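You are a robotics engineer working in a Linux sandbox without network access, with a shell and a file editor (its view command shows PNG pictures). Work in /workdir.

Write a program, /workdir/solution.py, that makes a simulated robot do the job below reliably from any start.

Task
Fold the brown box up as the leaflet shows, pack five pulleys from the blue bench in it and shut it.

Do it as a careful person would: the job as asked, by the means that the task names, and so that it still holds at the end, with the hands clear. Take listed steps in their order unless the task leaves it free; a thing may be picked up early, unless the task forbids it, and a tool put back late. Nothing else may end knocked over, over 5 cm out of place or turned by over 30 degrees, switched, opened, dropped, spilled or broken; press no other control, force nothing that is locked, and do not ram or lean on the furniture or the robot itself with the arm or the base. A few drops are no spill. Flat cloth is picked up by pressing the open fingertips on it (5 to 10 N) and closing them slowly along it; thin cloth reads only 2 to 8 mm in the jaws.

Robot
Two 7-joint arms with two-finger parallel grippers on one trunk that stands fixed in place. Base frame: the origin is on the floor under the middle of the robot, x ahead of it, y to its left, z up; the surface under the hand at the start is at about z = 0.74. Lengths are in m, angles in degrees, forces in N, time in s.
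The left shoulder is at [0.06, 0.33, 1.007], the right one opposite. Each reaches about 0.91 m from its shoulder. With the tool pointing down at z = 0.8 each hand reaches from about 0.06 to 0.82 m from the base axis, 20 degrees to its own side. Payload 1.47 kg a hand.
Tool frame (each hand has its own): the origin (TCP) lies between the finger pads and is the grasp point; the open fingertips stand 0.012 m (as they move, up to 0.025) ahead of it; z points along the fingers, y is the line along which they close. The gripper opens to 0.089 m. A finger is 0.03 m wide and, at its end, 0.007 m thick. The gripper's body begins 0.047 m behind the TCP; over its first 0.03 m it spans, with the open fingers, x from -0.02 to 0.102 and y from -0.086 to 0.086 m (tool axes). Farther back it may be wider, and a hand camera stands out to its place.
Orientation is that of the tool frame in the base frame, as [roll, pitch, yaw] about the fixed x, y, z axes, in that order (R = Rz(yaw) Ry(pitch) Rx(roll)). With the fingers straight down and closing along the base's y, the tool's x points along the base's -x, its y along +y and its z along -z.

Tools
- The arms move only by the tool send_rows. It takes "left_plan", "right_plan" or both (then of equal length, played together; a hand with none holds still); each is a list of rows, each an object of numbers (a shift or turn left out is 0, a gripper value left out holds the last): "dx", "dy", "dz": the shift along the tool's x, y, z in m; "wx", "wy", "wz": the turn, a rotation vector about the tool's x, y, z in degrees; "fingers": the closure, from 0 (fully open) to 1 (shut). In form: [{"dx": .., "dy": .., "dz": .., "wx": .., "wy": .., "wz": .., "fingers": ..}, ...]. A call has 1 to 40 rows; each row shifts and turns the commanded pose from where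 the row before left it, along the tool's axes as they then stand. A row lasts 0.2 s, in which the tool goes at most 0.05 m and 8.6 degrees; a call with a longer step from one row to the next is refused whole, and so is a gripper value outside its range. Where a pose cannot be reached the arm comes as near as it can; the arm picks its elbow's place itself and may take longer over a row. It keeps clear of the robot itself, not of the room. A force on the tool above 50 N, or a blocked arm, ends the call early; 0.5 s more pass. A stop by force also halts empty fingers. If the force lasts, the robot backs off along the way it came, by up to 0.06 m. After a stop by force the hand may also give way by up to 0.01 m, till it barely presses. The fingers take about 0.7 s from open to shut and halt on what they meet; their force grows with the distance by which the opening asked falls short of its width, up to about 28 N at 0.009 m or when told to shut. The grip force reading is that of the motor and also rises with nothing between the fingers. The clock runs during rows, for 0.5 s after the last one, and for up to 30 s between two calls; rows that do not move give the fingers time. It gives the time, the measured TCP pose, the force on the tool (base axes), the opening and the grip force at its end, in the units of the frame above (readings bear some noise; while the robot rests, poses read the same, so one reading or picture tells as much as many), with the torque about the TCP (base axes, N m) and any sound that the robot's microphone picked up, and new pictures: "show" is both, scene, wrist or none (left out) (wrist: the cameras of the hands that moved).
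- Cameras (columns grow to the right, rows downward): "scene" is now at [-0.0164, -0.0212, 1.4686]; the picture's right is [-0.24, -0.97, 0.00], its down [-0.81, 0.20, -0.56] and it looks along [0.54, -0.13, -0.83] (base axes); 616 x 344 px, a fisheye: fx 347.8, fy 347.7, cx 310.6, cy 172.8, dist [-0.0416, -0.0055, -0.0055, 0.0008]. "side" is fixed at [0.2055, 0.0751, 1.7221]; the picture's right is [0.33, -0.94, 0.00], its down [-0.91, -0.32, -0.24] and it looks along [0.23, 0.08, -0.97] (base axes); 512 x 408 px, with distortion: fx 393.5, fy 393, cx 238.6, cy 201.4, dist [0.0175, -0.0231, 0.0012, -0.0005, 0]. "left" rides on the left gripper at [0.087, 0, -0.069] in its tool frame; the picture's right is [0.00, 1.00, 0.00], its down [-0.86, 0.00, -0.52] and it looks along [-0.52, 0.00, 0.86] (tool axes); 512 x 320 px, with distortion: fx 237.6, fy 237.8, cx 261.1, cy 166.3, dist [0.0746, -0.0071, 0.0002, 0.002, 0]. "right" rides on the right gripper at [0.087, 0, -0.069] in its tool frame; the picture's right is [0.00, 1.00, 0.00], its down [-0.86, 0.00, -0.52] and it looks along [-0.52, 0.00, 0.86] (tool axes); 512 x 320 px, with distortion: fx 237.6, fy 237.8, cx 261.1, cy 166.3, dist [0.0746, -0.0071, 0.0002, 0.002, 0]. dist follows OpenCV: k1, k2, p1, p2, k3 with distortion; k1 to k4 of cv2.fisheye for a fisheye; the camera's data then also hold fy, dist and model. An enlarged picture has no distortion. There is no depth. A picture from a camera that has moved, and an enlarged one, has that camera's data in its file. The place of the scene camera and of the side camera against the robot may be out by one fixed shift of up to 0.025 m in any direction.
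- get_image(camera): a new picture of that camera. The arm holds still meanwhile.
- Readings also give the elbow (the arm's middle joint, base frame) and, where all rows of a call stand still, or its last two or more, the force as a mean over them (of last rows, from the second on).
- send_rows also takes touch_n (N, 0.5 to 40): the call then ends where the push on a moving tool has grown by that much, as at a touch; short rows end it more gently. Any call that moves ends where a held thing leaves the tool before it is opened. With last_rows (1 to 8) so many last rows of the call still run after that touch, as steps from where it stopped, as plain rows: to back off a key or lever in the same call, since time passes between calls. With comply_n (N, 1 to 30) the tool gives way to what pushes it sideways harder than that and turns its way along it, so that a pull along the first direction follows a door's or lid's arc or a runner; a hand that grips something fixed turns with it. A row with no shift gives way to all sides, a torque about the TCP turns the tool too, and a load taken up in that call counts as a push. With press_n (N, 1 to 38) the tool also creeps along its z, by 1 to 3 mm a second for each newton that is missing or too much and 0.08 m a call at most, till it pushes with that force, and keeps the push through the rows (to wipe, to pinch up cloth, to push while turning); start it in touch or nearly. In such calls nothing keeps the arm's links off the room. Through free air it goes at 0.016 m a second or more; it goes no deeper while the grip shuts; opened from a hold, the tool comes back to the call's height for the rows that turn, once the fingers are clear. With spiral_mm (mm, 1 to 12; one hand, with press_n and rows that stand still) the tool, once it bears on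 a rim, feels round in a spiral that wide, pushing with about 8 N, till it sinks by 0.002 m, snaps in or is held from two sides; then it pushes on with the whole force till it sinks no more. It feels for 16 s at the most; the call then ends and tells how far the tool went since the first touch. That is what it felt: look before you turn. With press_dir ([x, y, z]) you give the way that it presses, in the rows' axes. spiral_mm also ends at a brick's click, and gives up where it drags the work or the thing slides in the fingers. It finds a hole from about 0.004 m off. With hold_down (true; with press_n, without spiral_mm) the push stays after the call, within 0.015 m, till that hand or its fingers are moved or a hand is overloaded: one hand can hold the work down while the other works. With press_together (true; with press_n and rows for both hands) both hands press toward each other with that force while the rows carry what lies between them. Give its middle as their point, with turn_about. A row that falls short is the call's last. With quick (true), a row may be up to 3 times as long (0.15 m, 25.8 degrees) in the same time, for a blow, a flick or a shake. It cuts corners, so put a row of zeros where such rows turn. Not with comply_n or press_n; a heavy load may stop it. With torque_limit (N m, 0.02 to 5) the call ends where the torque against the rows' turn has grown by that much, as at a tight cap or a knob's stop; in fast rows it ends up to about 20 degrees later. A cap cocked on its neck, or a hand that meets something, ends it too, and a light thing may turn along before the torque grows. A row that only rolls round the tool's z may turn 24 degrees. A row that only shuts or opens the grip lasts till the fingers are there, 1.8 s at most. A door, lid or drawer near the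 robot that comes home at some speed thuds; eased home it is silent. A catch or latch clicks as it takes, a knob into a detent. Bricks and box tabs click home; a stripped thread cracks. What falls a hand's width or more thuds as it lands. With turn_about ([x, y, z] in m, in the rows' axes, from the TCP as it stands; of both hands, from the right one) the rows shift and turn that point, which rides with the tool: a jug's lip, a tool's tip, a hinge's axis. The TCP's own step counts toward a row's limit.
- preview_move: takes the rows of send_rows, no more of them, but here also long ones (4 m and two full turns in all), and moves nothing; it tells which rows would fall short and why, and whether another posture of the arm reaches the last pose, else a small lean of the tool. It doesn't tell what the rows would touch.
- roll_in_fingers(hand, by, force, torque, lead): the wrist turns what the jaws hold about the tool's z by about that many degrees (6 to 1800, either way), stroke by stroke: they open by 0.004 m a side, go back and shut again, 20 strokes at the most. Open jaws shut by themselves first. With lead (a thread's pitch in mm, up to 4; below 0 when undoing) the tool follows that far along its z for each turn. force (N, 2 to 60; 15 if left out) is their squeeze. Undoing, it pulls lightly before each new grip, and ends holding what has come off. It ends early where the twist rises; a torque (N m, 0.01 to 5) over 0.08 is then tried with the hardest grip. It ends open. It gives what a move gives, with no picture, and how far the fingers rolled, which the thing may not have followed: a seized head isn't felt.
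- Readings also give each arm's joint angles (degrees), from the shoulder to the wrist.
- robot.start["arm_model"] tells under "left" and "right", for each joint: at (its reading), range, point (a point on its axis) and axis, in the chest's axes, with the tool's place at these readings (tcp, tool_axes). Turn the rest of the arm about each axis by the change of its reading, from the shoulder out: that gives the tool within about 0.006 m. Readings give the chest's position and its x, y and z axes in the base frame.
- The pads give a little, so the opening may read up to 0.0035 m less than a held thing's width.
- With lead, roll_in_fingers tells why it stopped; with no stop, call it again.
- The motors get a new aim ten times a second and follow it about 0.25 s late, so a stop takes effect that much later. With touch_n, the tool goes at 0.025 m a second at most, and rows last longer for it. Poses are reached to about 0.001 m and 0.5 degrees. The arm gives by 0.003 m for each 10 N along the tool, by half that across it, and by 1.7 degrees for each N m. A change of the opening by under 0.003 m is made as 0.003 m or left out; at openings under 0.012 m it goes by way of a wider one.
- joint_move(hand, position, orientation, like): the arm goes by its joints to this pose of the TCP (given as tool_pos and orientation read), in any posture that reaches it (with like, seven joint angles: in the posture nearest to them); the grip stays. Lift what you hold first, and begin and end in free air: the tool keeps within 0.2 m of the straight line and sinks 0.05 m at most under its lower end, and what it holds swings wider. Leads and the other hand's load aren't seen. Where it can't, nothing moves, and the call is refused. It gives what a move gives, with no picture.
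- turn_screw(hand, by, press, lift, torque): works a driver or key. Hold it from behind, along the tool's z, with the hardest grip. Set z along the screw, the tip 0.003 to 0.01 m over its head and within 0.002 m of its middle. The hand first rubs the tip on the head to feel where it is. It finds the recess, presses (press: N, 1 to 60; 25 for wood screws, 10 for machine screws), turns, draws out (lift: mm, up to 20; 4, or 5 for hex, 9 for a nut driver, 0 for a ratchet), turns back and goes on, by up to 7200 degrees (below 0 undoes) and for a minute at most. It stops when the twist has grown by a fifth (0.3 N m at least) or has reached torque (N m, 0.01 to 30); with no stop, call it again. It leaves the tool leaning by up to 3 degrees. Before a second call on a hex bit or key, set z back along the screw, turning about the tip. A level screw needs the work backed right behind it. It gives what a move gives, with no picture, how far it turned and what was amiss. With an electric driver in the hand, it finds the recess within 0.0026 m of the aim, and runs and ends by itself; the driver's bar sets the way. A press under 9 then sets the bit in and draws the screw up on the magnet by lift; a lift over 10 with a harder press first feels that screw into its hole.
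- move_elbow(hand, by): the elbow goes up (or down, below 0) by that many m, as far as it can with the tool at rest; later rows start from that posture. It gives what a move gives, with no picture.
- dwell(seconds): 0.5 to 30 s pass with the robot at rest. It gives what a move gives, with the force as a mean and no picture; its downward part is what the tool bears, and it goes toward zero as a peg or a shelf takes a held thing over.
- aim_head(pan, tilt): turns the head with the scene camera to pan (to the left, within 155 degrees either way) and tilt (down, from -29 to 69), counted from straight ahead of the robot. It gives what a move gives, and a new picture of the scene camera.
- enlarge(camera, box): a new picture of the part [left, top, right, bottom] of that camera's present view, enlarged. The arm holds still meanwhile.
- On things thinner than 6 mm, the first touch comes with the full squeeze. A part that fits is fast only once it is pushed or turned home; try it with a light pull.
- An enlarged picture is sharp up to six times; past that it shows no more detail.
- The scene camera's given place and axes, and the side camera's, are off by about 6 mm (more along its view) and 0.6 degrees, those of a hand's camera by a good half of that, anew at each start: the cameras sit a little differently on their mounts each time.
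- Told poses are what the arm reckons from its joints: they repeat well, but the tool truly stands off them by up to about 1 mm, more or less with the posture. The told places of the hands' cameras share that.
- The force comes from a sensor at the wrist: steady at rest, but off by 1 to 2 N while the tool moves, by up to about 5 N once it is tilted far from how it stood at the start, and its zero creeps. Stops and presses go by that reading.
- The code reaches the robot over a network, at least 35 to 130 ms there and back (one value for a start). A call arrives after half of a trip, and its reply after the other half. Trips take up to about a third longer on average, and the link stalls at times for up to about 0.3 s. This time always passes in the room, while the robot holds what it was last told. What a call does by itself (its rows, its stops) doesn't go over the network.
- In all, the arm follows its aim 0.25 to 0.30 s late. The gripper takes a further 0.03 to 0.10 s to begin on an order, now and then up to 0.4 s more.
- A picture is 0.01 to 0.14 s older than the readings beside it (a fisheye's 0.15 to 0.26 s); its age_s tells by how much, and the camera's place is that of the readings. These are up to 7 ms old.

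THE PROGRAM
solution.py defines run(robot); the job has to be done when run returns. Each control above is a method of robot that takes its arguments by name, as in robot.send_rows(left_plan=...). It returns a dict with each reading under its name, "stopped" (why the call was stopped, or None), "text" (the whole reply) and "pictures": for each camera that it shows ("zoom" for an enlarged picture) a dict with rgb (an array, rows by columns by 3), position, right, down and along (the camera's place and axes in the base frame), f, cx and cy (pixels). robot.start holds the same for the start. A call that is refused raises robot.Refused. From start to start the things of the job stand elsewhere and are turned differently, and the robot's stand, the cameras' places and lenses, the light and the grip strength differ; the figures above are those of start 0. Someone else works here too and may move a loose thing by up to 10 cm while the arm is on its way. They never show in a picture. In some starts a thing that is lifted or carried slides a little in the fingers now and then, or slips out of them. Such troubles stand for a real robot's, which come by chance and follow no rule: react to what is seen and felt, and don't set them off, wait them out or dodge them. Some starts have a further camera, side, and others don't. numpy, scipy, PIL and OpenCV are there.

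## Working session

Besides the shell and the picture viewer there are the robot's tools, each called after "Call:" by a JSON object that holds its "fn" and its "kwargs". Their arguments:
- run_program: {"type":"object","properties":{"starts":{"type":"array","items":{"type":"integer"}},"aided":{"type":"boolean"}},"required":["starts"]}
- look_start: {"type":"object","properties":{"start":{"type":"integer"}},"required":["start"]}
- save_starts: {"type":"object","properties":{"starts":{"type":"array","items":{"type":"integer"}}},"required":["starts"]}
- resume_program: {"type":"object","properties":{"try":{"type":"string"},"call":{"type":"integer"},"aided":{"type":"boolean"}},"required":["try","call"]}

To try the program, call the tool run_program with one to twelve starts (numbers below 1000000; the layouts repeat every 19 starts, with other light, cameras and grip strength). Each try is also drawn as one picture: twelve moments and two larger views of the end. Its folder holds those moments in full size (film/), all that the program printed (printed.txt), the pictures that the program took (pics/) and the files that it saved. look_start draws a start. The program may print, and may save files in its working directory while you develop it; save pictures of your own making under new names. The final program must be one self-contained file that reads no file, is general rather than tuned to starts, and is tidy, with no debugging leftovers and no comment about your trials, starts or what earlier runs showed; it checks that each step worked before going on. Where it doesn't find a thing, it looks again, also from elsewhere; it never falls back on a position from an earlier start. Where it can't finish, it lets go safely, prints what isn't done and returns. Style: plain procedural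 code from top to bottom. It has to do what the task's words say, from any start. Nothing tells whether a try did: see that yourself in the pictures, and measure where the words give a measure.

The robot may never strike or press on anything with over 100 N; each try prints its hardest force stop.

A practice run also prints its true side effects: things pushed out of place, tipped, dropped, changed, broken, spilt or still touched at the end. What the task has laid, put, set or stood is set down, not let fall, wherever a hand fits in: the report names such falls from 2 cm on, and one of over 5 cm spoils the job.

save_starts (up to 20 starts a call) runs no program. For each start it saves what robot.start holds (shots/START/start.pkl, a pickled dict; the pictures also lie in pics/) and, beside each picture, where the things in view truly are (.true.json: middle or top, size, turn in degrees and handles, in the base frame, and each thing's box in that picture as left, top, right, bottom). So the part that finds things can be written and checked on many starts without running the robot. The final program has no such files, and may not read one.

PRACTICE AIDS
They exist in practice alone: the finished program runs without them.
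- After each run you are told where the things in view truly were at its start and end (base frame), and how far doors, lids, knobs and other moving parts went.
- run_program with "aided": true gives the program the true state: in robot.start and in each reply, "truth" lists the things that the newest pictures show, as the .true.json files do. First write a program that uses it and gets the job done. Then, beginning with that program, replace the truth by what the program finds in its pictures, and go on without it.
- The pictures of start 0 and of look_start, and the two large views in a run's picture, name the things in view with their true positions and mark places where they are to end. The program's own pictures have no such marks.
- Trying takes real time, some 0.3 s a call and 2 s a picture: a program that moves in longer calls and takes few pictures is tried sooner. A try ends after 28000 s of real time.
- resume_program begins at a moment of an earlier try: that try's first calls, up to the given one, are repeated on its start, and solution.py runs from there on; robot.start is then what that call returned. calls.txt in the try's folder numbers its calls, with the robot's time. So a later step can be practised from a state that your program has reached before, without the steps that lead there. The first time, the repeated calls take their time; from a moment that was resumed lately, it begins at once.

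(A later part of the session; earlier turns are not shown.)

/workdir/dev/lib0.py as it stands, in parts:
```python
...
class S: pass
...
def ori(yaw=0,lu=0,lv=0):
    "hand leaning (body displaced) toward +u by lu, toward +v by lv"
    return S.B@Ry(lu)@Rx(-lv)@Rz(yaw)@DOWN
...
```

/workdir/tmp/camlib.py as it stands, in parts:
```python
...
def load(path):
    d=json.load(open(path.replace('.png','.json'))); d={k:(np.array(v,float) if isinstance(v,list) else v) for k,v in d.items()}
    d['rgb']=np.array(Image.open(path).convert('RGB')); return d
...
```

View /workdir/tmp/m.png

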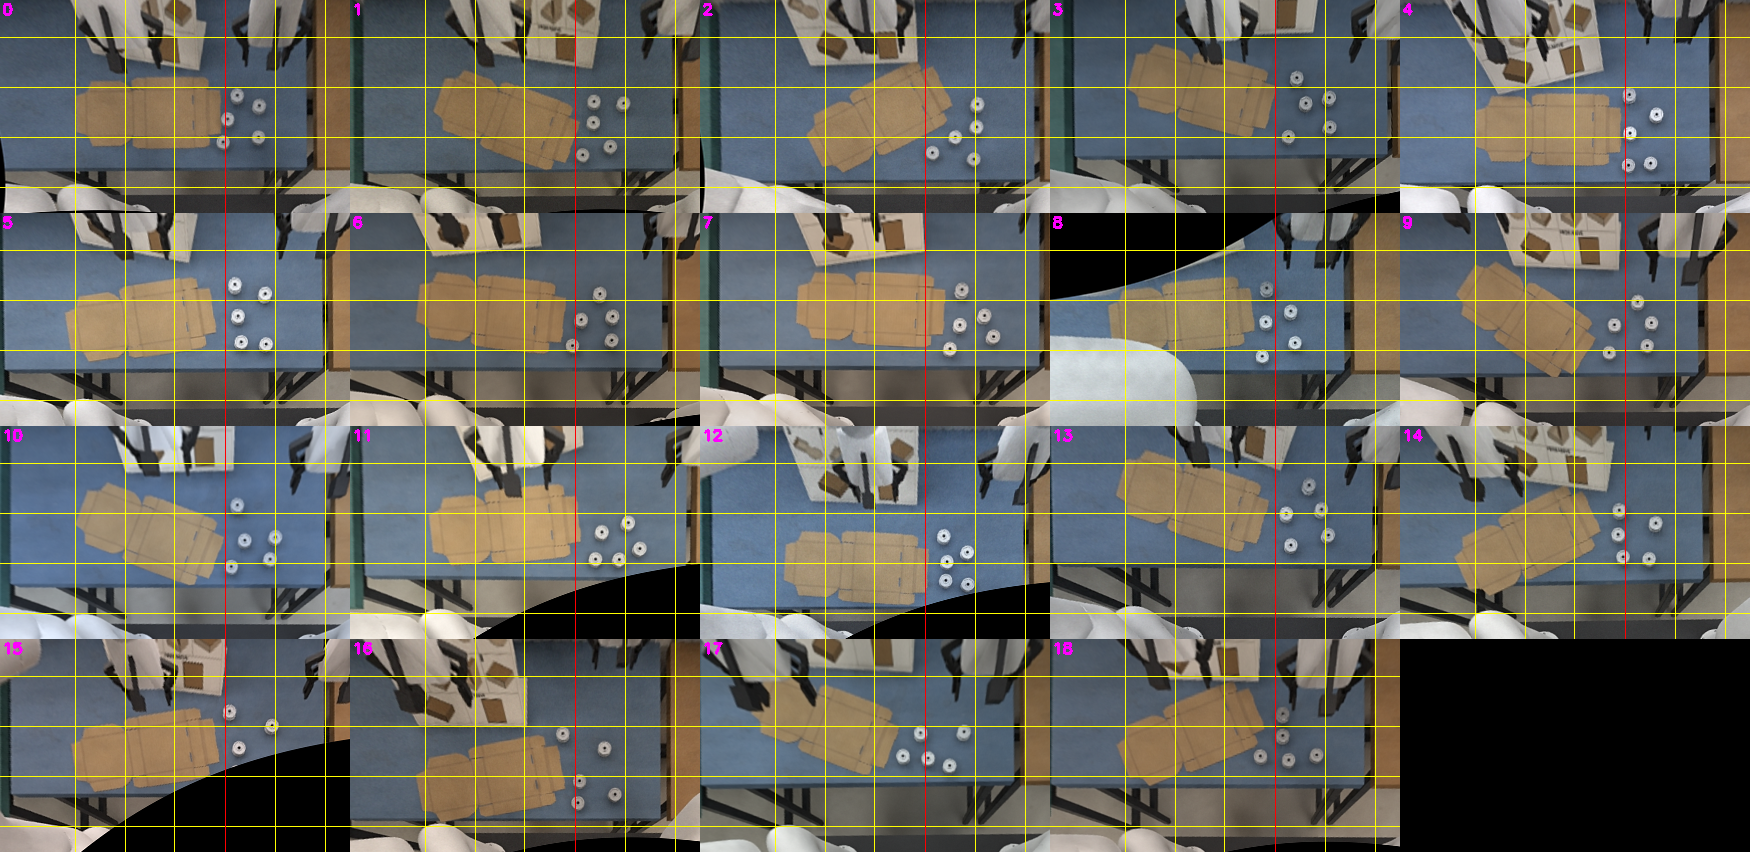

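```bash
cd /workdir; ls; cat dev/lib0.py; echo ------; cat dev/e2.py
```

```text
dev
pics
runs
shots
solution.py
start0
tmp
import numpy as np, pickle, os, math
from scipy.spatial.transform import Rotation as Rot
np.set_printoptions(precision=4,suppress=True,linewidth=200)
class S: pass
def rpy(o): return Rot.from_euler('xyz',o,degrees=True).as_matrix()
def Rz(a): return Rot.from_euler('z',a,degrees=True).as_matrix()
def Ry(a): return Rot.from_euler('y',a,degrees=True).as_matrix()
def Rx(a): return Rot.from_euler('x',a,degrees=True).as_matrix()
DOWN=np.diag([-1.,1,-1])
TIP=(0,0,0.0243)
def init(robot):
    S.robot=robot; S.r=robot.start; S.truth={}; upd(robot.start); S.cmd={}
    sync('left');sync('right')
def upd(r):
    S.r={**S.r,**r}
    for t in r.get('truth',[]) or []:
        S.truth[t['name'].replace('brown box ','')]=t
    return r
def pose(h):
    return np.array(S.r[h+'_tool_pos']),rpy(S.r[h+'_orientation'])
def force(h): return np.array(S.r[h+'_wrist_force'])
def sync(h,loaded=False):
    p,R=pose(h)
    if loaded: p=p-R@(np.array([0.00015,0.00015,0.0003])*(R.T@force(h)))
    S.cmd[h]=(p,R)
def seg_n(p0,R0,p1,R1,step,ang):
    return max(1,int(math.ceil(np.linalg.norm(p1-p0)/step-1e-6)),int(math.ceil(np.degrees(Rot.from_matrix(R0.T@R1).magnitude())/ang-1e-6)))
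def rows_to(p,R,targets,ns):
    rows=[]
    for (p1,R1,f),n in zip(targets,ns):
        w=Rot.from_matrix(R.T@R1).as_rotvec()/n; d=(p1-p)/n
        for i in range(n):
            dl=R.T@d; wd=np.degrees(w)
            row=dict(dx=dl[0],dy=dl[1],dz=dl[2],wx=wd[0],wy=wd[1],wz=wd[2])
            if f is not None: row['fingers']=f
            rows.append({k:float(v) for k,v in row.items()})
            R=R@Rot.from_rotvec(w).as_matrix(); p=p+d
    return rows
def go(left=None,right=None,step=0.04,ang=8,**kw):
    T={h:t for h,t in (('left',left),('right',right)) if t}
    n=len(next(iter(T.values())))
    ns=[1]*n
    for h,t in T.items():
        p,R=S.cmd[h]
        for i,(p1,R1,f) in enumerate(t):
            ns[i]=max(ns[i],seg_n(p,R,np.array(p1),R1,step,ang)); p,R=np.array(p1),R1
    rows={h+'_plan':rows_to(*S.cmd[h],[(np.array(a,float),b,c) for a,b,c in t],ns) for h,t in T.items()}
    for k in range(0,sum(ns),40):
        r=upd(S.robot.send_rows(**{h:v[k:k+40] for h,v in rows.items()},**kw))
        short=[l for l in r['text'].split('\n') if 'out of reach' in l]
        if short:
            print('SHORT',short[0][:200],[S.r[h+'_joint angles'] for h in T])
            raise SystemError('short')
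        if r['stopped']:
            if 'as much as was asked' not in r['stopped']: print('STOP',r['stopped'])
            break
    for h,t in T.items():
        if r['stopped'] or 'press_n' in kw or 'comply_n' in kw: sync(h,True)
        else:
            S.cmd[h]=(np.array(t[-1][0],float),t[-1][1])
            e=np.linalg.norm(pose(h)[0]-S.cmd[h][0]); ea=np.degrees(Rot.from_matrix(pose(h)[1].T@S.cmd[h][1]).magnitude())
            if e>0.005+0.0004*np.linalg.norm(force(h)) or ea>3: print('OFF',h,round(e,4),round(ea,1),S.r[h+'_joint angles'],[l for l in r['text'].split('\n') if ':' not in l[:30]])
    return r
def G(h,t,**kw): return go(**{h:t},**kw)
def press(h,n,d=(0,0,-1),rows=6,**kw):
    R=S.cmd[h][1]
    r=upd(S.robot.send_rows(**{h+'_plan':[{}]*rows},press_n=n,press_dir=[float(x) for x in R.T@S.B@np.array(d,float)],**kw)); sync(h,True); return r
def boxframe():
    t=S.truth['brown box']; S.o=np.array([t['centre'][0],t['centre'][1],0.74]); S.yaw=t['yaw']; S.B=Rz(S.yaw)
def B(u,v,z): return S.o+S.B@np.array([u,v,z])
def ori(yaw=0,lu=0,lv=0):
    "hand leaning (body displaced) toward +u by lu, toward +v by lv"
    return S.B@Ry(lu)@Rx(-lv)@Rz(yaw)@DOWN
def T(u,v,z,R,f=1,tip=TIP):
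    return (B(u,v,z)-R@np.array(tip),R,f)
def tipb(h,tip=TIP):
    p,R=pose(h); return S.B.T@(p+R@np.array(tip)-S.o)
def sb(tag=''):
    r=S.r
    print(tag,'t',r['time_s'],*[f"{h[0]} {np.round(tipb(h)*1000,1)} F{np.round(S.B.T@force(h),1)}" for h in ('left','right')],r.get('sound',''))
def look(tag='',cam='side'):
    new=set()
    for c in cam.split(','):
        upd(S.robot.get_image(camera=c))
        new|={t['name'].replace('brown box ','') for t in S.r['truth']}
    b=S.truth['brown box']
    print(tag,' '.join(f"{''.join(w[0] for w in k.split())+('' if k!='lid' else 'id')}={t['now']:.0f}" for k,t in sorted(S.truth.items()) if 'now' in t and k in new and abs(t['now'])>0),b['centre'],b['yaw'])
def sd(a): return math.sin(math.radians(a))
def cd(a): return math.cos(math.radians(a))
def shift(h,d,f=None,**kw):
    p,R=S.cmd[h]; return G(h,[(p+S.B@np.array(d,float),R,f)],**kw)
def hold(h,u,v,R,n=20,f=1,tip=TIP):
    G(h,[T(u,v,0.06,R,f,tip),T(u,v,0.009,R,f,tip)])
    press(h,n)
    F=S.B.T@force(h)
    shift(h,[F[0]*0.00035,F[1]*0.00035,0])
    press(h,n,rows=2,hold_down=True)
def arc(a,L,pen=0.0,grab=0.010):
    "outward distance from hinge and height of the finger's leading lower corner for a flap at angle a"
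    if a<=90:
        depth=min(grab,0.0015+a/30*grab*0.5) if a<30 else min(grab,0.0015+a/60*grab)
        return L*cd(a)+0.0015*sd(a)-pen, 0.0015+L*sd(a)-depth
    l=L-grab
    return l*cd(a)+0.0015*sd(a),0.0015+l*sd(a)-0.0015*cd(a)
def rep(h,tip,a=''):
    t=tipb(h,tip);F=S.B.T@force(h); print(a,np.round(t*1000,1),np.round(F,1),end=' ')
def face_tip(R,d,half,z=0.0243):
    "tool point at the lower edge of the face that looks along box direction d"
    e=R.T@S.B@np.array(d,float)
    if abs(e[0])>abs(e[1]): return (0.015*np.sign(e[0]),0,z)
    return (0,half*np.sign(e[1]),z)
def crank(h,edge,d,L,R,amax,N=5,ds=0.008,verbose=True):
    "edge: (u,v) of the flap's edge; d: horizontal unit direction toward the hinge"
    d=np.array([d[0],d[1],0.]);z=np.array([0,0,1.]);tip=face_tip(R,d,0.0065);e=np.array([edge[0],edge[1],0])-0.005*d
    G(h,[T(e[0],e[1],0.05,R,1,tip),T(e[0],e[1],0.005,R,1,tip)])
    G(h,[T(e[0],e[1],-0.004,R,1,tip)],step=0.002,touch_n=2)
    z0=tipb(h,tip)[2]
    shift(h,d*(0.005+N*0.001)-0.0003*z,step=0.003)
    if verbose: rep(h,tip,'edge');print()
    side=np.cross(z,d)
    for i in range(40):
        t=tipb(h,tip);a=np.degrees(np.arcsin(np.clip((t[2]-z0)/L,0,1)))
        if a>=amax: return True
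        F=S.B.T@force(h); rad=d*cd(a)-z*sd(a); n=-F@rad
        if i>1 and n<1: return False
        s=min(ds,0.003*2**i); am=a+np.degrees(s/L)/2
        shift(h,s*(d*sd(am)+z*cd(am))+(N-n)*(0.0008*cd(a)*d-0.0003*sd(a)*z)+(F@side)*0.0005*side,step=max(0.002,s/3))
        if verbose: rep(h,tip,round(a));print()
------
def run(robot):
    init(robot); boxframe()
    h='right'
    hold('left',0,0.03,ori(90,0,20),25)
    R=ori(0);U=-0.113
    G(h,[T(U,-0.157,0.1,R)])
    print(crank(h,(U,-0.1528),(0,1),0.06,R,45,N=5,verbose=False));look()
    shift(h,[0,-0.02,0.0],step=0.005);look('released')
    RR=ori(90);tip=face_tip(RR,(0,1,0),0.0065)
    G(h,[T(U,-0.16,0.06,R),T(U,-0.155,0.06,RR,1,tip)])
    vh=(S.B.T@(np.array(S.truth['left front ear']['pivot'])-S.o))[1]
    def P(a,pen=0):
        r,z=arc(a,0.06,pen,0.016); return T(U,vh-r,z,RR,1,tip)
    for amax in (70,90,120,150,175):
        a0=int(S.truth['left front ear']['now'])
        if a0<5: return
        r,z=arc(a0,0.06);G(h,[T(U,vh-r-0.006,max(0.021,z-0.01),RR,1,tip),T(U,vh-r+0.001,max(0.001,z-0.012),RR,1,tip)])
        for a in list(range(a0+20,amax,20))+[amax]:
            G(h,[P(a-10,0.001),P(a,0.001)]);rep(h,tip,a);print()
        look('held')
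        G(h,[P(a,-0.004) for a in range(amax-10,60,-10)]+[P(60,-0.02)]);look('released')
        if amax in (90,175): upd(robot.dwell(seconds=20));look('later')
```

View /workdir/start0/pics/000_scene.png

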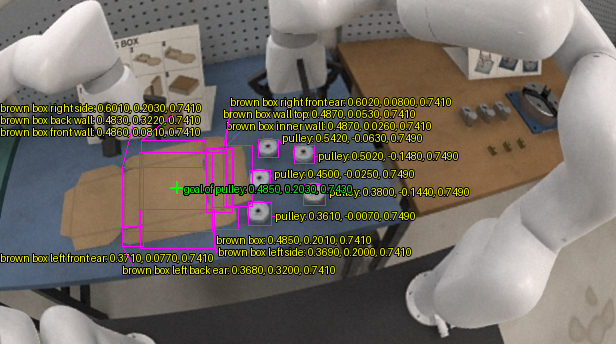

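```bash
cd /workdir; python -c "
import pickle,json,numpy as np,glob
np.set_printoptions(precision=4,suppress=True)
s=pickle.load(open('shots/0/start.pkl','rb'))
print([k for k in s])
m=s['arm_model']
for h in ('left','right'):
    print(h,json.dumps(m[h])[:1500])
for k in range(19):
    s=pickle.load(open(f'shots/{k}/start.pkl','rb'))
    T={}
    for f in glob.glob(f'shots/{k}/pics/*.true.json'):
        j=json.load(open(f))
        for t in (j if isinstance(j,list) else j.get('things',j)):
            if t['name'] in('brown box','leaflet'): T[t['name']]=t
    b=T['brown box'];l=T.get('leaflet',{})
    print(k,b['centre'],b['yaw'],'dR %.2f'%np.hypot(b['centre'][0]-.06,b['centre'][1]+.33),l.get('centre'),l.get('yaw'),s['left_tool_pos'],s['right_tool_pos'],s['left_elbow'])
"; cat tmp/camlib.py
```

```text
['stopped', 'text', 'time_s', 'left_tool_pos', 'left_orientation', 'left_wrist_force', 'left_ft_torque', 'left_finger_gap', 'left_grip_force', 'left_joint angles', 'left_elbow', 'right_tool_pos', 'right_orientation', 'right_wrist_force', 'right_ft_torque', 'right_finger_gap', 'right_grip_force', 'right_joint angles', 'right_elbow', 'chest position', 'chest axes', 'head pan, tilt', 'pictures', 'arm_model']
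left {"at": [72.04, -25.49, -43.18, 126.0, -17.87, 73.98, -143.24], "range": [[-175.0, 175.0], [-116.0, 118.0], [-175.0, 175.0], [-3.0, 181.0], [-175.0, 175.0], [-95.0, 178.0], [-175.0, 175.0]], "point": [[0.06, 0.33, 0.0], [0.06, 0.33, 0.0], [0.0211, 0.4499, 0.2645], [0.066, 0.4281, 0.281], [0.3599, 0.2374, 0.2571], [0.3599, 0.2374, 0.2571], [0.4206, 0.1919, 0.16]], "axis": [[0.0, 0.0, -1.0], [0.9513, 0.3083, 0.0], [0.1327, -0.4093, -0.9027], [0.5033, 0.8124, -0.2945], [-0.7688, 0.5765, 0.2767], [0.6, 0.8, 0.0004], [0.0004, -0.0008, 1.0]], "slides": [false, false, false, false, false, false, false], "tcp": [0.4205, 0.192, 0.0102], "tool_axes": [[-1.0, 0.002, 0.0004], [0.002, 1.0, 0.0008], [-0.0004, 0.0008, -1.0]]}
right {"at": [36.7, -7.01, -8.04, 119.54, -1.05, 67.43, -150.87], "range": [[-175.0, 175.0], [-116.0, 118.0], [-175.0, 175.0], [-3.0, 181.0], [-175.0, 175.0], [-95.0, 178.0], [-175.0, 175.0]], "point": [[0.06, -0.33, 0.0], [0.06, -0.33, 0.0], [0.0313, -0.3514, 0.2908], [0.0771, -0.3264, 0.2972], [0.38, -0.1593, 0.2371], [0.38, -0.1593, 0.2371], [0.4464, -0.1223, 0.1401]], "axis": [[0.0, 0.0, 1.0], [-0.5976, 0.8018, 0.0], [-0.0979, -0.073, 0.9925], [-0.4804, 0.8769, 0.0171], [0.8065, 0.4493, -0.3842], [-0.4867, 0.8736, 0.0001], [-0.0004, -0.0001, -1.0]], "slides": [false, false, false, false, false, false, false], "tcp": [0.4463, -0.1223, -0.0097], "tool_axes": [[-1.0, 0.0002, 0.0004], [0.0002, 1.0, -0.0001], [-0.0004, -0.0001, -1.0]]}
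0 [0.485, 0.201, 0.741] 1.0 dR 0.68 None None [0.4205, 0.1919, 1.0174] [0.4463, -0.1222, 0.9972] [0.0661, 0.4279, 1.2881]
1 [0.443, 0.195, 0.741] -20.0 dR 0.65 None None [0.4294, 0.1718, 1.0379] [0.4133, -0.2082, 1.0612] [0.0741, 0.4072, 1.2941]
2 [0.5, 0.101, 0.742] 27.0 dR 0.62 None None [0.4532, 0.0937, 1.0207] [0.3857, -0.2565, 1.0752] [0.088, 0.3122, 1.3029]
3 [0.555, 0.212, 0.741] -15.0 dR 0.73 None None [0.4402, 0.142, 1.0101] [0.4112, -0.2124, 1.0364] [0.0659, 0.3401, 1.3038]
4 [0.424, 0.209, 0.741] -1.0 dR 0.65 None None [0.4012, 0.2319, 1.0564] [0.4528, -0.0952, 1.0418] [0.0761, 0.5021, 1.249]
5 [0.516, 0.236, 0.741] 8.0 dR 0.73 None None [0.4275, 0.1771, 1.0584] [0.4308, -0.1688, 1.0559] [0.0709, 0.4131, 1.2929]
6 [0.523, 0.243, 0.741] -6.0 dR 0.74 None None [0.4456, 0.2275, 1.059] [0.5059, -0.2206, 0.9811] [0.064, 0.4179, 1.2911]
7 [0.536, 0.129, 0.741] -3.0 dR 0.66 None None [0.4374, 0.1509, 1.0662] [0.5473, -0.2876, 0.9923] [0.0579, 0.3469, 1.3039]
8 [0.541, 0.276, 0.741] 6.0 dR 0.77 None None [0.4382, 0.3053, 1.0451] [0.3846, -0.0727, 1.0756] [0.0326, 0.174, 1.259]
9 [0.494, 0.333, 0.741] -33.0 dR 0.79 None None [0.5612, 0.3472, 1.0183] [0.377, -0.1063, 1.0787] [0.172, 0.513, 1.213]
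10 [0.49, 0.22, 0.741] -20.0 dR 0.70 None None [0.4426, 0.1367, 1.0466] [0.4144, -0.2052, 1.0317] [0.0691, 0.345, 1.3041]
11 [0.518, 0.177, 0.741] 6.0 dR 0.68 None None [0.3717, 0.1238, 1.0778] [0.3983, -0.2341, 1.057] [0.045, 0.397, 1.297]
12 [0.373, 0.191, 0.741] -4.0 dR 0.61 None None [0.4403, 0.1417, 0.9899] [0.426, -0.18, 1.0146] [0.0712, 0.3431, 1.3039]
13 [0.586, 0.23, 0.741] -17.0 dR 0.77 None None [0.4416, 0.1373, 1.0434] [0.4095, -0.2155, 1.0392] [0.069, 0.3461, 1.3039]
14 [0.508, 0.322, 0.741] 24.0 dR 0.79 None None [0.4254, 0.3239, 1.0044] [0.5227, -0.0899, 1.0321] [0.0161, 0.446, 1.2779]
15 [0.499, 0.232, 0.741] 9.0 dR 0.71 None None [0.473, 0.2154, 0.982] [0.4969, -0.2556, 0.9756] [0.076, 0.3481, 1.3039]
16 [0.386, 0.248, 0.741] 10.0 dR 0.66 None None [0.367, 0.2816, 1.0806] [0.5659, -0.0998, 0.9776] [0.0099, 0.4993, 1.2471]
17 [0.577, 0.324, 0.741] -21.0 dR 0.83 None None [0.3636, 0.2864, 1.0827] [0.376, -0.1091, 1.0756] [0.005, 0.499, 1.2461]
18 [0.593, 0.267, 0.741] 22.0 dR 0.80 None None [0.4163, 0.2031, 1.081] [0.3841, -0.0771, 1.0651] [0.0441, 0.408, 1.2943]
import numpy as np, cv2, json
from PIL import Image
def load(path):
    d=json.load(open(path.replace('.png','.json'))); d={k:(np.array(v,float) if isinstance(v,list) else v) for k,v in d.items()}
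    d['rgb']=np.array(Image.open(path).convert('RGB')); return d
def project(pic,P):
    P=np.asarray(P,float); d=P-pic['position']
    x=d@pic['right'];y=d@pic['down'];z=d@pic['along']
    a=x/z;b=y/z
    if 'dist' in pic:
        k=pic['dist']
        if pic['model']=='fisheye':
            r=np.hypot(a,b)+1e-12;t=np.arctan(r);td=t*(1+k[0]*t**2+k[1]*t**4+k[2]*t**6+k[3]*t**8);a=a*td/r;b=b*td/r
        else:
            r2=a*a+b*b;s=1+k[0]*r2+k[1]*r2**2+k[4]*r2**3
            a,b=a*s+2*k[2]*a*b+k[3]*(r2+2*a*a),b*s+k[2]*(r2+2*b*b)+2*k[3]*a*b
    return np.stack([pic['f']*a+pic['cx'],pic.get('fy',pic['f'])*b+pic['cy']],-1)
def ortho(pic,o,ex,ey,xr,yr,res):
    xs=np.arange(xr[0],xr[1],res);ys=np.arange(yr[0],yr[1],res)
    X,Y=np.meshgrid(xs,ys)
    P=np.array(o)+X[...,None]*np.array(ex)+Y[...,None]*np.array(ey)
    uv=project(pic,P).astype(np.float32)
    return cv2.remap(pic['rgb'],uv[...,0],uv[...,1],cv2.INTER_CUBIC)
def grid(im,xr,yr,res,st=0.01):
    im=im.copy();ov=im.copy()
    for k in range(int(np.ceil(xr[0]/st)),int(xr[1]/st)+1):
        x=int(round((k*st-xr[0])/res));cv2.line(ov,(x,0),(x,im.shape[0]),(255,255,255) if k%5 else (255,0,0),1)
    for k in range(int(np.ceil(yr[0]/st)),int(yr[1]/st)+1):
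        y=int(round((k*st-yr[0])/res));cv2.line(ov,(0,y),(im.shape[1],y),(255,255,255) if k%5 else (255,0,0),1)
    im=cv2.addWeighted(im,0.8,ov,0.2,0)
    for k in range(int(np.ceil(xr[0]/st)),int(xr[1]/st)+1):
        if k%2==0: cv2.putText(im,str(int(round(k*st*1000))),(int((k*st-xr[0])/res)-10,10),0,0.35,(255,255,0))
    for k in range(int(np.ceil(yr[0]/st)),int(yr[1]/st)+1):
        if k%2==0: cv2.putText(im,str(int(round(k*st*1000))),(0,int((k*st-yr[0])/res)+4),0,0.35,(255,255,0))
    return im
```

```bash
cd /workdir; cat tmp/o2.py; python -c "
import pickle,json,numpy as np,glob
for k in range(19):
    P=set();names=set()
    for f in glob.glob(f'shots/{k}/pics/*.true.json'):
        j=json.load(open(f))
        for t in (j if isinstance(j,list) else j.get('things',j)):
            names.add(t['name'])
            if t['name']=='brown box': b=t
            if t['name']=='pulley': P.add(tuple(t['centre'][:2]))
    print(k,b['centre'][:2],b['yaw'],sorted(P,key=lambda p:-p[1]),[n for n in names if 'brown' not in n and n!='pulley'])
"
```

```text
import sys,glob; sys.path.insert(0,'tmp')
from camlib import *
ims=[]
for i in range(19):
    p=load(f'shots/{i}/pics/000_scene.png')
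    res=0.004
    im=ortho(p,[0,0,0.742],[0,-1,0],[-1,0,0],(-0.9,0.5),(-0.95,-0.1),res).copy()
    def px(x,y): return (int((-y+0.9)/res),int((-x+0.95)/res))
    for x in (0.2,0.4,0.6,0.8): cv2.line(im,px(x,0.9),px(x,-0.5),(255,255,0),1)
    for y in (-0.4,-0.2,0,0.2,0.4,0.6): cv2.line(im,px(0.1,y),px(0.95,y),(255,0,0) if y==0 else (255,255,0),1)
    cv2.putText(im,str(i),(2,14),0,0.5,(255,0,255),2)
    for f in glob.glob(f'shots/{i}/pics/*.true.json'):
        for t in json.load(open(f))['things']:
            if t['name']=='leaflet': print(i,t)
    ims.append(im)
ims.append(ims[0]*0)
Image.fromarray(np.vstack([np.hstack(ims[k:k+5]) for k in range(0,20,5)])).save('tmp/m.png')
0 [0.485, 0.201] 1.0 [(0.361, -0.007), (0.45, -0.025), (0.542, -0.063), (0.38, -0.144), (0.502, -0.148)] []
1 [0.443, 0.195] -20.0 [(0.318, -0.03), (0.444, -0.072), (0.526, -0.075), (0.35, -0.137), (0.517, -0.19)] []
2 [0.5, 0.101] 27.0 [(0.319, -0.034), (0.379, -0.123), (0.293, -0.195), (0.417, -0.206), (0.505, -0.21)] []
3 [0.555, 0.212] -15.0 [(0.381, -0.046), (0.607, -0.08), (0.509, -0.114), (0.53, -0.204), (0.416, -0.206)] []
4 [0.424, 0.209] -1.0 [(0.277, -0.018), (0.547, -0.024), (0.4, -0.025), (0.285, -0.103), (0.471, -0.128)] []
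5 [0.516, 0.236] 8.0 [(0.63, -0.045), (0.511, -0.056), (0.412, -0.067), (0.595, -0.16), (0.403, -0.162)] []
6 [0.523, 0.243] -6.0 [(0.394, 0.012), (0.493, -0.021), (0.591, -0.093), (0.415, -0.138), (0.506, -0.141)] []
7 [0.536, 0.129] -3.0 [(0.376, -0.091), (0.466, -0.128), (0.599, -0.136), (0.502, -0.221), (0.423, -0.255)] []
8 [0.541, 0.276] 6.0 [(0.365, 0.039), (0.5, 0.025), (0.633, 0.021), (0.543, -0.073), (0.419, -0.089)] []
9 [0.494, 0.333] -33.0 [(0.392, 0.065), (0.5, 0.045), (0.591, -0.047), (0.418, -0.083), (0.508, -0.101)] []
10 [0.49, 0.22] -20.0 [(0.379, -0.023), (0.615, -0.045), (0.48, -0.074), (0.408, -0.171), (0.493, -0.191)] []
11 [0.518, 0.177] 6.0 [(0.379, -0.083), (0.48, -0.107), (0.379, -0.173), (0.516, -0.207), (0.42, -0.252)] []
12 [0.373, 0.191] -4.0 [(0.488, -0.07), (0.316, -0.077), (0.388, -0.082), (0.425, -0.161), (0.3, -0.163)] []
13 [0.586, 0.23] -17.0 [(0.552, -0.05), (0.433, -0.067), (0.659, -0.136), (0.569, -0.184), (0.473, -0.21)] []
14 [0.508, 0.322] 24.0 [(0.486, 0.039), (0.578, 0.033), (0.401, 0.021), (0.391, -0.078), (0.527, -0.105)] []
15 [0.499, 0.232] 9.0 [(0.63, -0.016), (0.397, -0.041), (0.489, -0.052), (0.574, -0.179), (0.39, -0.18)] []
16 [0.386, 0.248] 10.0 [(0.542, 0.047), (0.275, -0.011), (0.359, -0.017), (0.486, -0.115), (0.308, -0.155)] []
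17 [0.577, 0.324] -21.0 [(0.462, 0.094), (0.549, 0.026), (0.452, -0.003), (0.423, -0.085), (0.551, -0.141)] []
18 [0.593, 0.267] 22.0 [(0.47, 0.067), (0.633, -0.019), (0.549, -0.019), (0.455, -0.042), (0.474, -0.149)] []
```

View /workdir/tmp/m.png

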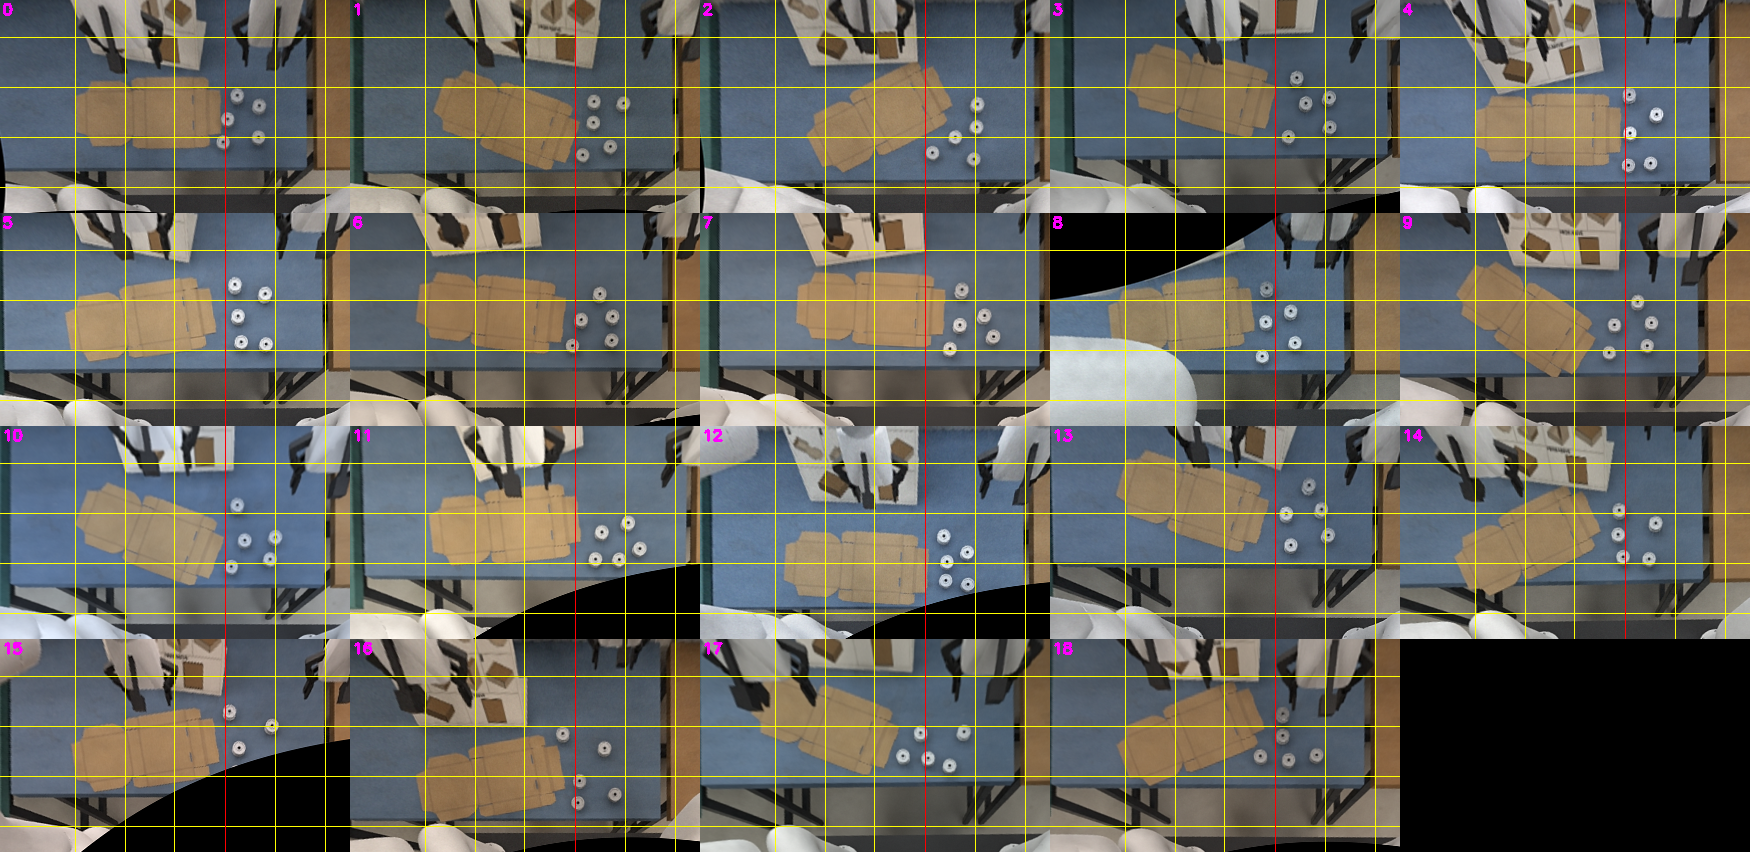

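```bash
cd /workdir
cat > dev/kin.py <<'E'
def fk(h,q):
    m=S.arm[h]; R=np.eye(3); t=np.zeros(3); P=[];A=[]
    for i in range(7):
        a=np.array(m['axis'][i]);p=np.array(m['point'][i])
        P.append(R@p+t);A.append(R@a)
        Q=Rot.from_rotvec(a/np.linalg.norm(a)*np.radians(q[i]-m['at'][i])).as_matrix()
        t=t+R@(p-Q@p);R=R@Q
    c=S.chest
    return R@np.array(m['tcp'])+t+c,R@np.array(m['tool_axes']).T,np.array(P)+c,np.array(A)
def ik(h,p,R,swivel=0.0):
    "joint angles with the upper arm's roll fixed; None when out of reach"
    m=S.arm[h];sg=1 if h=='right' else -1
    w=p-0.22*R[:,2]-S.chest-np.array(m['point'][0]);az=sg*np.degrees(np.arctan2(w[1],w[0]))
    lo,hi=np.array(m['range']).T;best=None
    for q7 in (0,-120,120):
        q=np.array([az,10,swivel,80,0,70,q7],float)
        for it in range(60):
            p1,R1,P,A=fk(h,q)
            e=np.r_[p-p1,0.3*Rot.from_matrix(R@R1.T).as_rotvec()]
            if np.linalg.norm(e)<1e-4: break
            J=np.vstack([np.cross(A,p1-P).T,0.3*A.T]);J[:,2]=0
            dq=np.degrees(J.T@np.linalg.solve(J@J.T+1e-4*np.eye(6),e))
            q=np.clip(q+dq*min(1,25/np.abs(dq).max()),lo,hi)
        if np.linalg.norm(e)<1e-3 and (best is None or abs(q[4])<abs(best[4])-1): best=q
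    return best
E
cat > tmp/k1.py <<'E'
exec(open('dev/lib0.py').read());exec(open('dev/kin.py').read())
s=pickle.load(open('shots/0/start.pkl','rb'));S.arm=s['arm_model'];S.chest=np.array(s['chest position']);S.B=np.eye(3)
s5=pickle.load(open('shots/8/start.pkl','rb'))
print(fk('left',s5['left_joint angles'])[0],s5['left_tool_pos'],s5['chest position'],s5['left_joint angles'])
for c in [(0.31,0.16),(0.40,0.24),(0.50,0.345)]:
    S.o=np.array([*c,0.74]);print(c)
    for name,h,u,v,z,R in [('L hold far flap','left',.12,0.03,0,ori(180)),('L near ramp','left',-.135,0.06,-.01,ori(180,-40)),('R near ramp','right',-.135,-0.06,-.01,ori(180,-40)),('R near ramp top','right',-.055,-0.06,.17,ori(180,-40)),
       ('R near end','right',-.055,-0.06,.01,ori(180,0,-15)),('R hold','right',0,-0.066,0,ori(-90,0,-40)),('L hold','left',0,.05,0,ori(90,0,35)),('R far ear','right',.11,-.135,0,ori(180,0,-22)),('R far ear end','right',.065,-.05,0,ori(180,0,-22)),('R roll','right',-.02,-.09,.02,ori(180,-20,0)),('L back ear','left',-.11,.135,0,ori(180)),('L drag','left',0,0,0,ori(180))]:
        p,R,_=T(u,v,z,R);q=ik(h,p,R);print('  ',name,None if q is None else np.round(q))
E
python tmp/k1.py
```

```text
[0.4382 0.3052 1.0448] [0.4382, 0.3053, 1.0451] [-0.0001, -0.0, 1.0071] [-65.1, -37.4, 51.9, 122.0, 28.8, 84.1, 157.0]
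(0.31, 0.16)
   L hold far flap [ 21.  10.   0. 145.   0.  26.  21.]
   L near ramp None
   R near ramp [ 92.  24.   0. 130. -62.  47. 144.]
   R near ramp top [ 83.  -0.   0. 130. -50.  56. 114.]
   R near end [ 66.  15.   0. 140.  28.  13.  40.]
   R hold [  55.   19.    0.  136.  114.   24. -144.]
   L hold [   5.   -3.    0.  166.   71.   37. -150.]
   R far ear [ 43.  22.   0. 130.  52.  20.  -6.]
   R far ear end [ 54.  25.   0. 126.  50.  17.   7.]
   R roll [ 65.  14.   0. 136. -42.  27. 102.]
   L back ear None
   L drag [ 34.  -4.   0. 163.   0.  21.  34.]
(0.4, 0.24)
   L hold far flap [  7.  19.   0. 130.  -0.  31.   7.]
   L near ramp None
   R near ramp [ 81.  35.   0. 113. -63.  46. 132.]
   R near ramp top [ 74.  16.   0. 110. -51.  53. 105.]
   R near end [ 60.  30.   0. 115.  19.  23.  43.]
   R hold [  53.   34.    0.  114.   93.   23. -123.]
   L hold [ -12.   10.    0.  147.   53.   45. -148.]
   R far ear [ 41.  38.   0. 104.  36.  29.  10.]
   R far ear end [50. 42.  0. 98. 32. 27. 22.]
   R roll [ 61.  30.   0. 112. -34.  33.  89.]
   L back ear [-11. -18.   0. 176.   0.  21. -11.]
   L drag [ 15.   4.   0. 153.   0.  23.  15.]
(0.5, 0.345)
   L hold far flap [ -5.  33.   0. 106.  -0.  40.  -5.]
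   L near ramp [-34.  33.   0. 178. -23. -68. -18.]
   R near ramp [ 74.  53.   0.  81. -55.  49. 113.]
   R near ramp top [ 69.  42.   0.  72. -45.  58.  91.]
   R near end [56. 55.  0. 71. 12. 43. 48.]
   R hold [ 50.  55.   0.  79.  63.  27. -93.]
   L hold [ -23.   27.    0.  120.   40.   55. -143.]
   R far ear [40. 68.  0. 50. 22. 50. 28.]
   R far ear end None
   R roll [ 59.  55.   0.  69. -23.  48.  74.]
   L back ear [-24.   5.   0. 151.  -0.  24. -24.]
   L drag [ -2.  16.   0. 135.   0.  29.  -2.]
```

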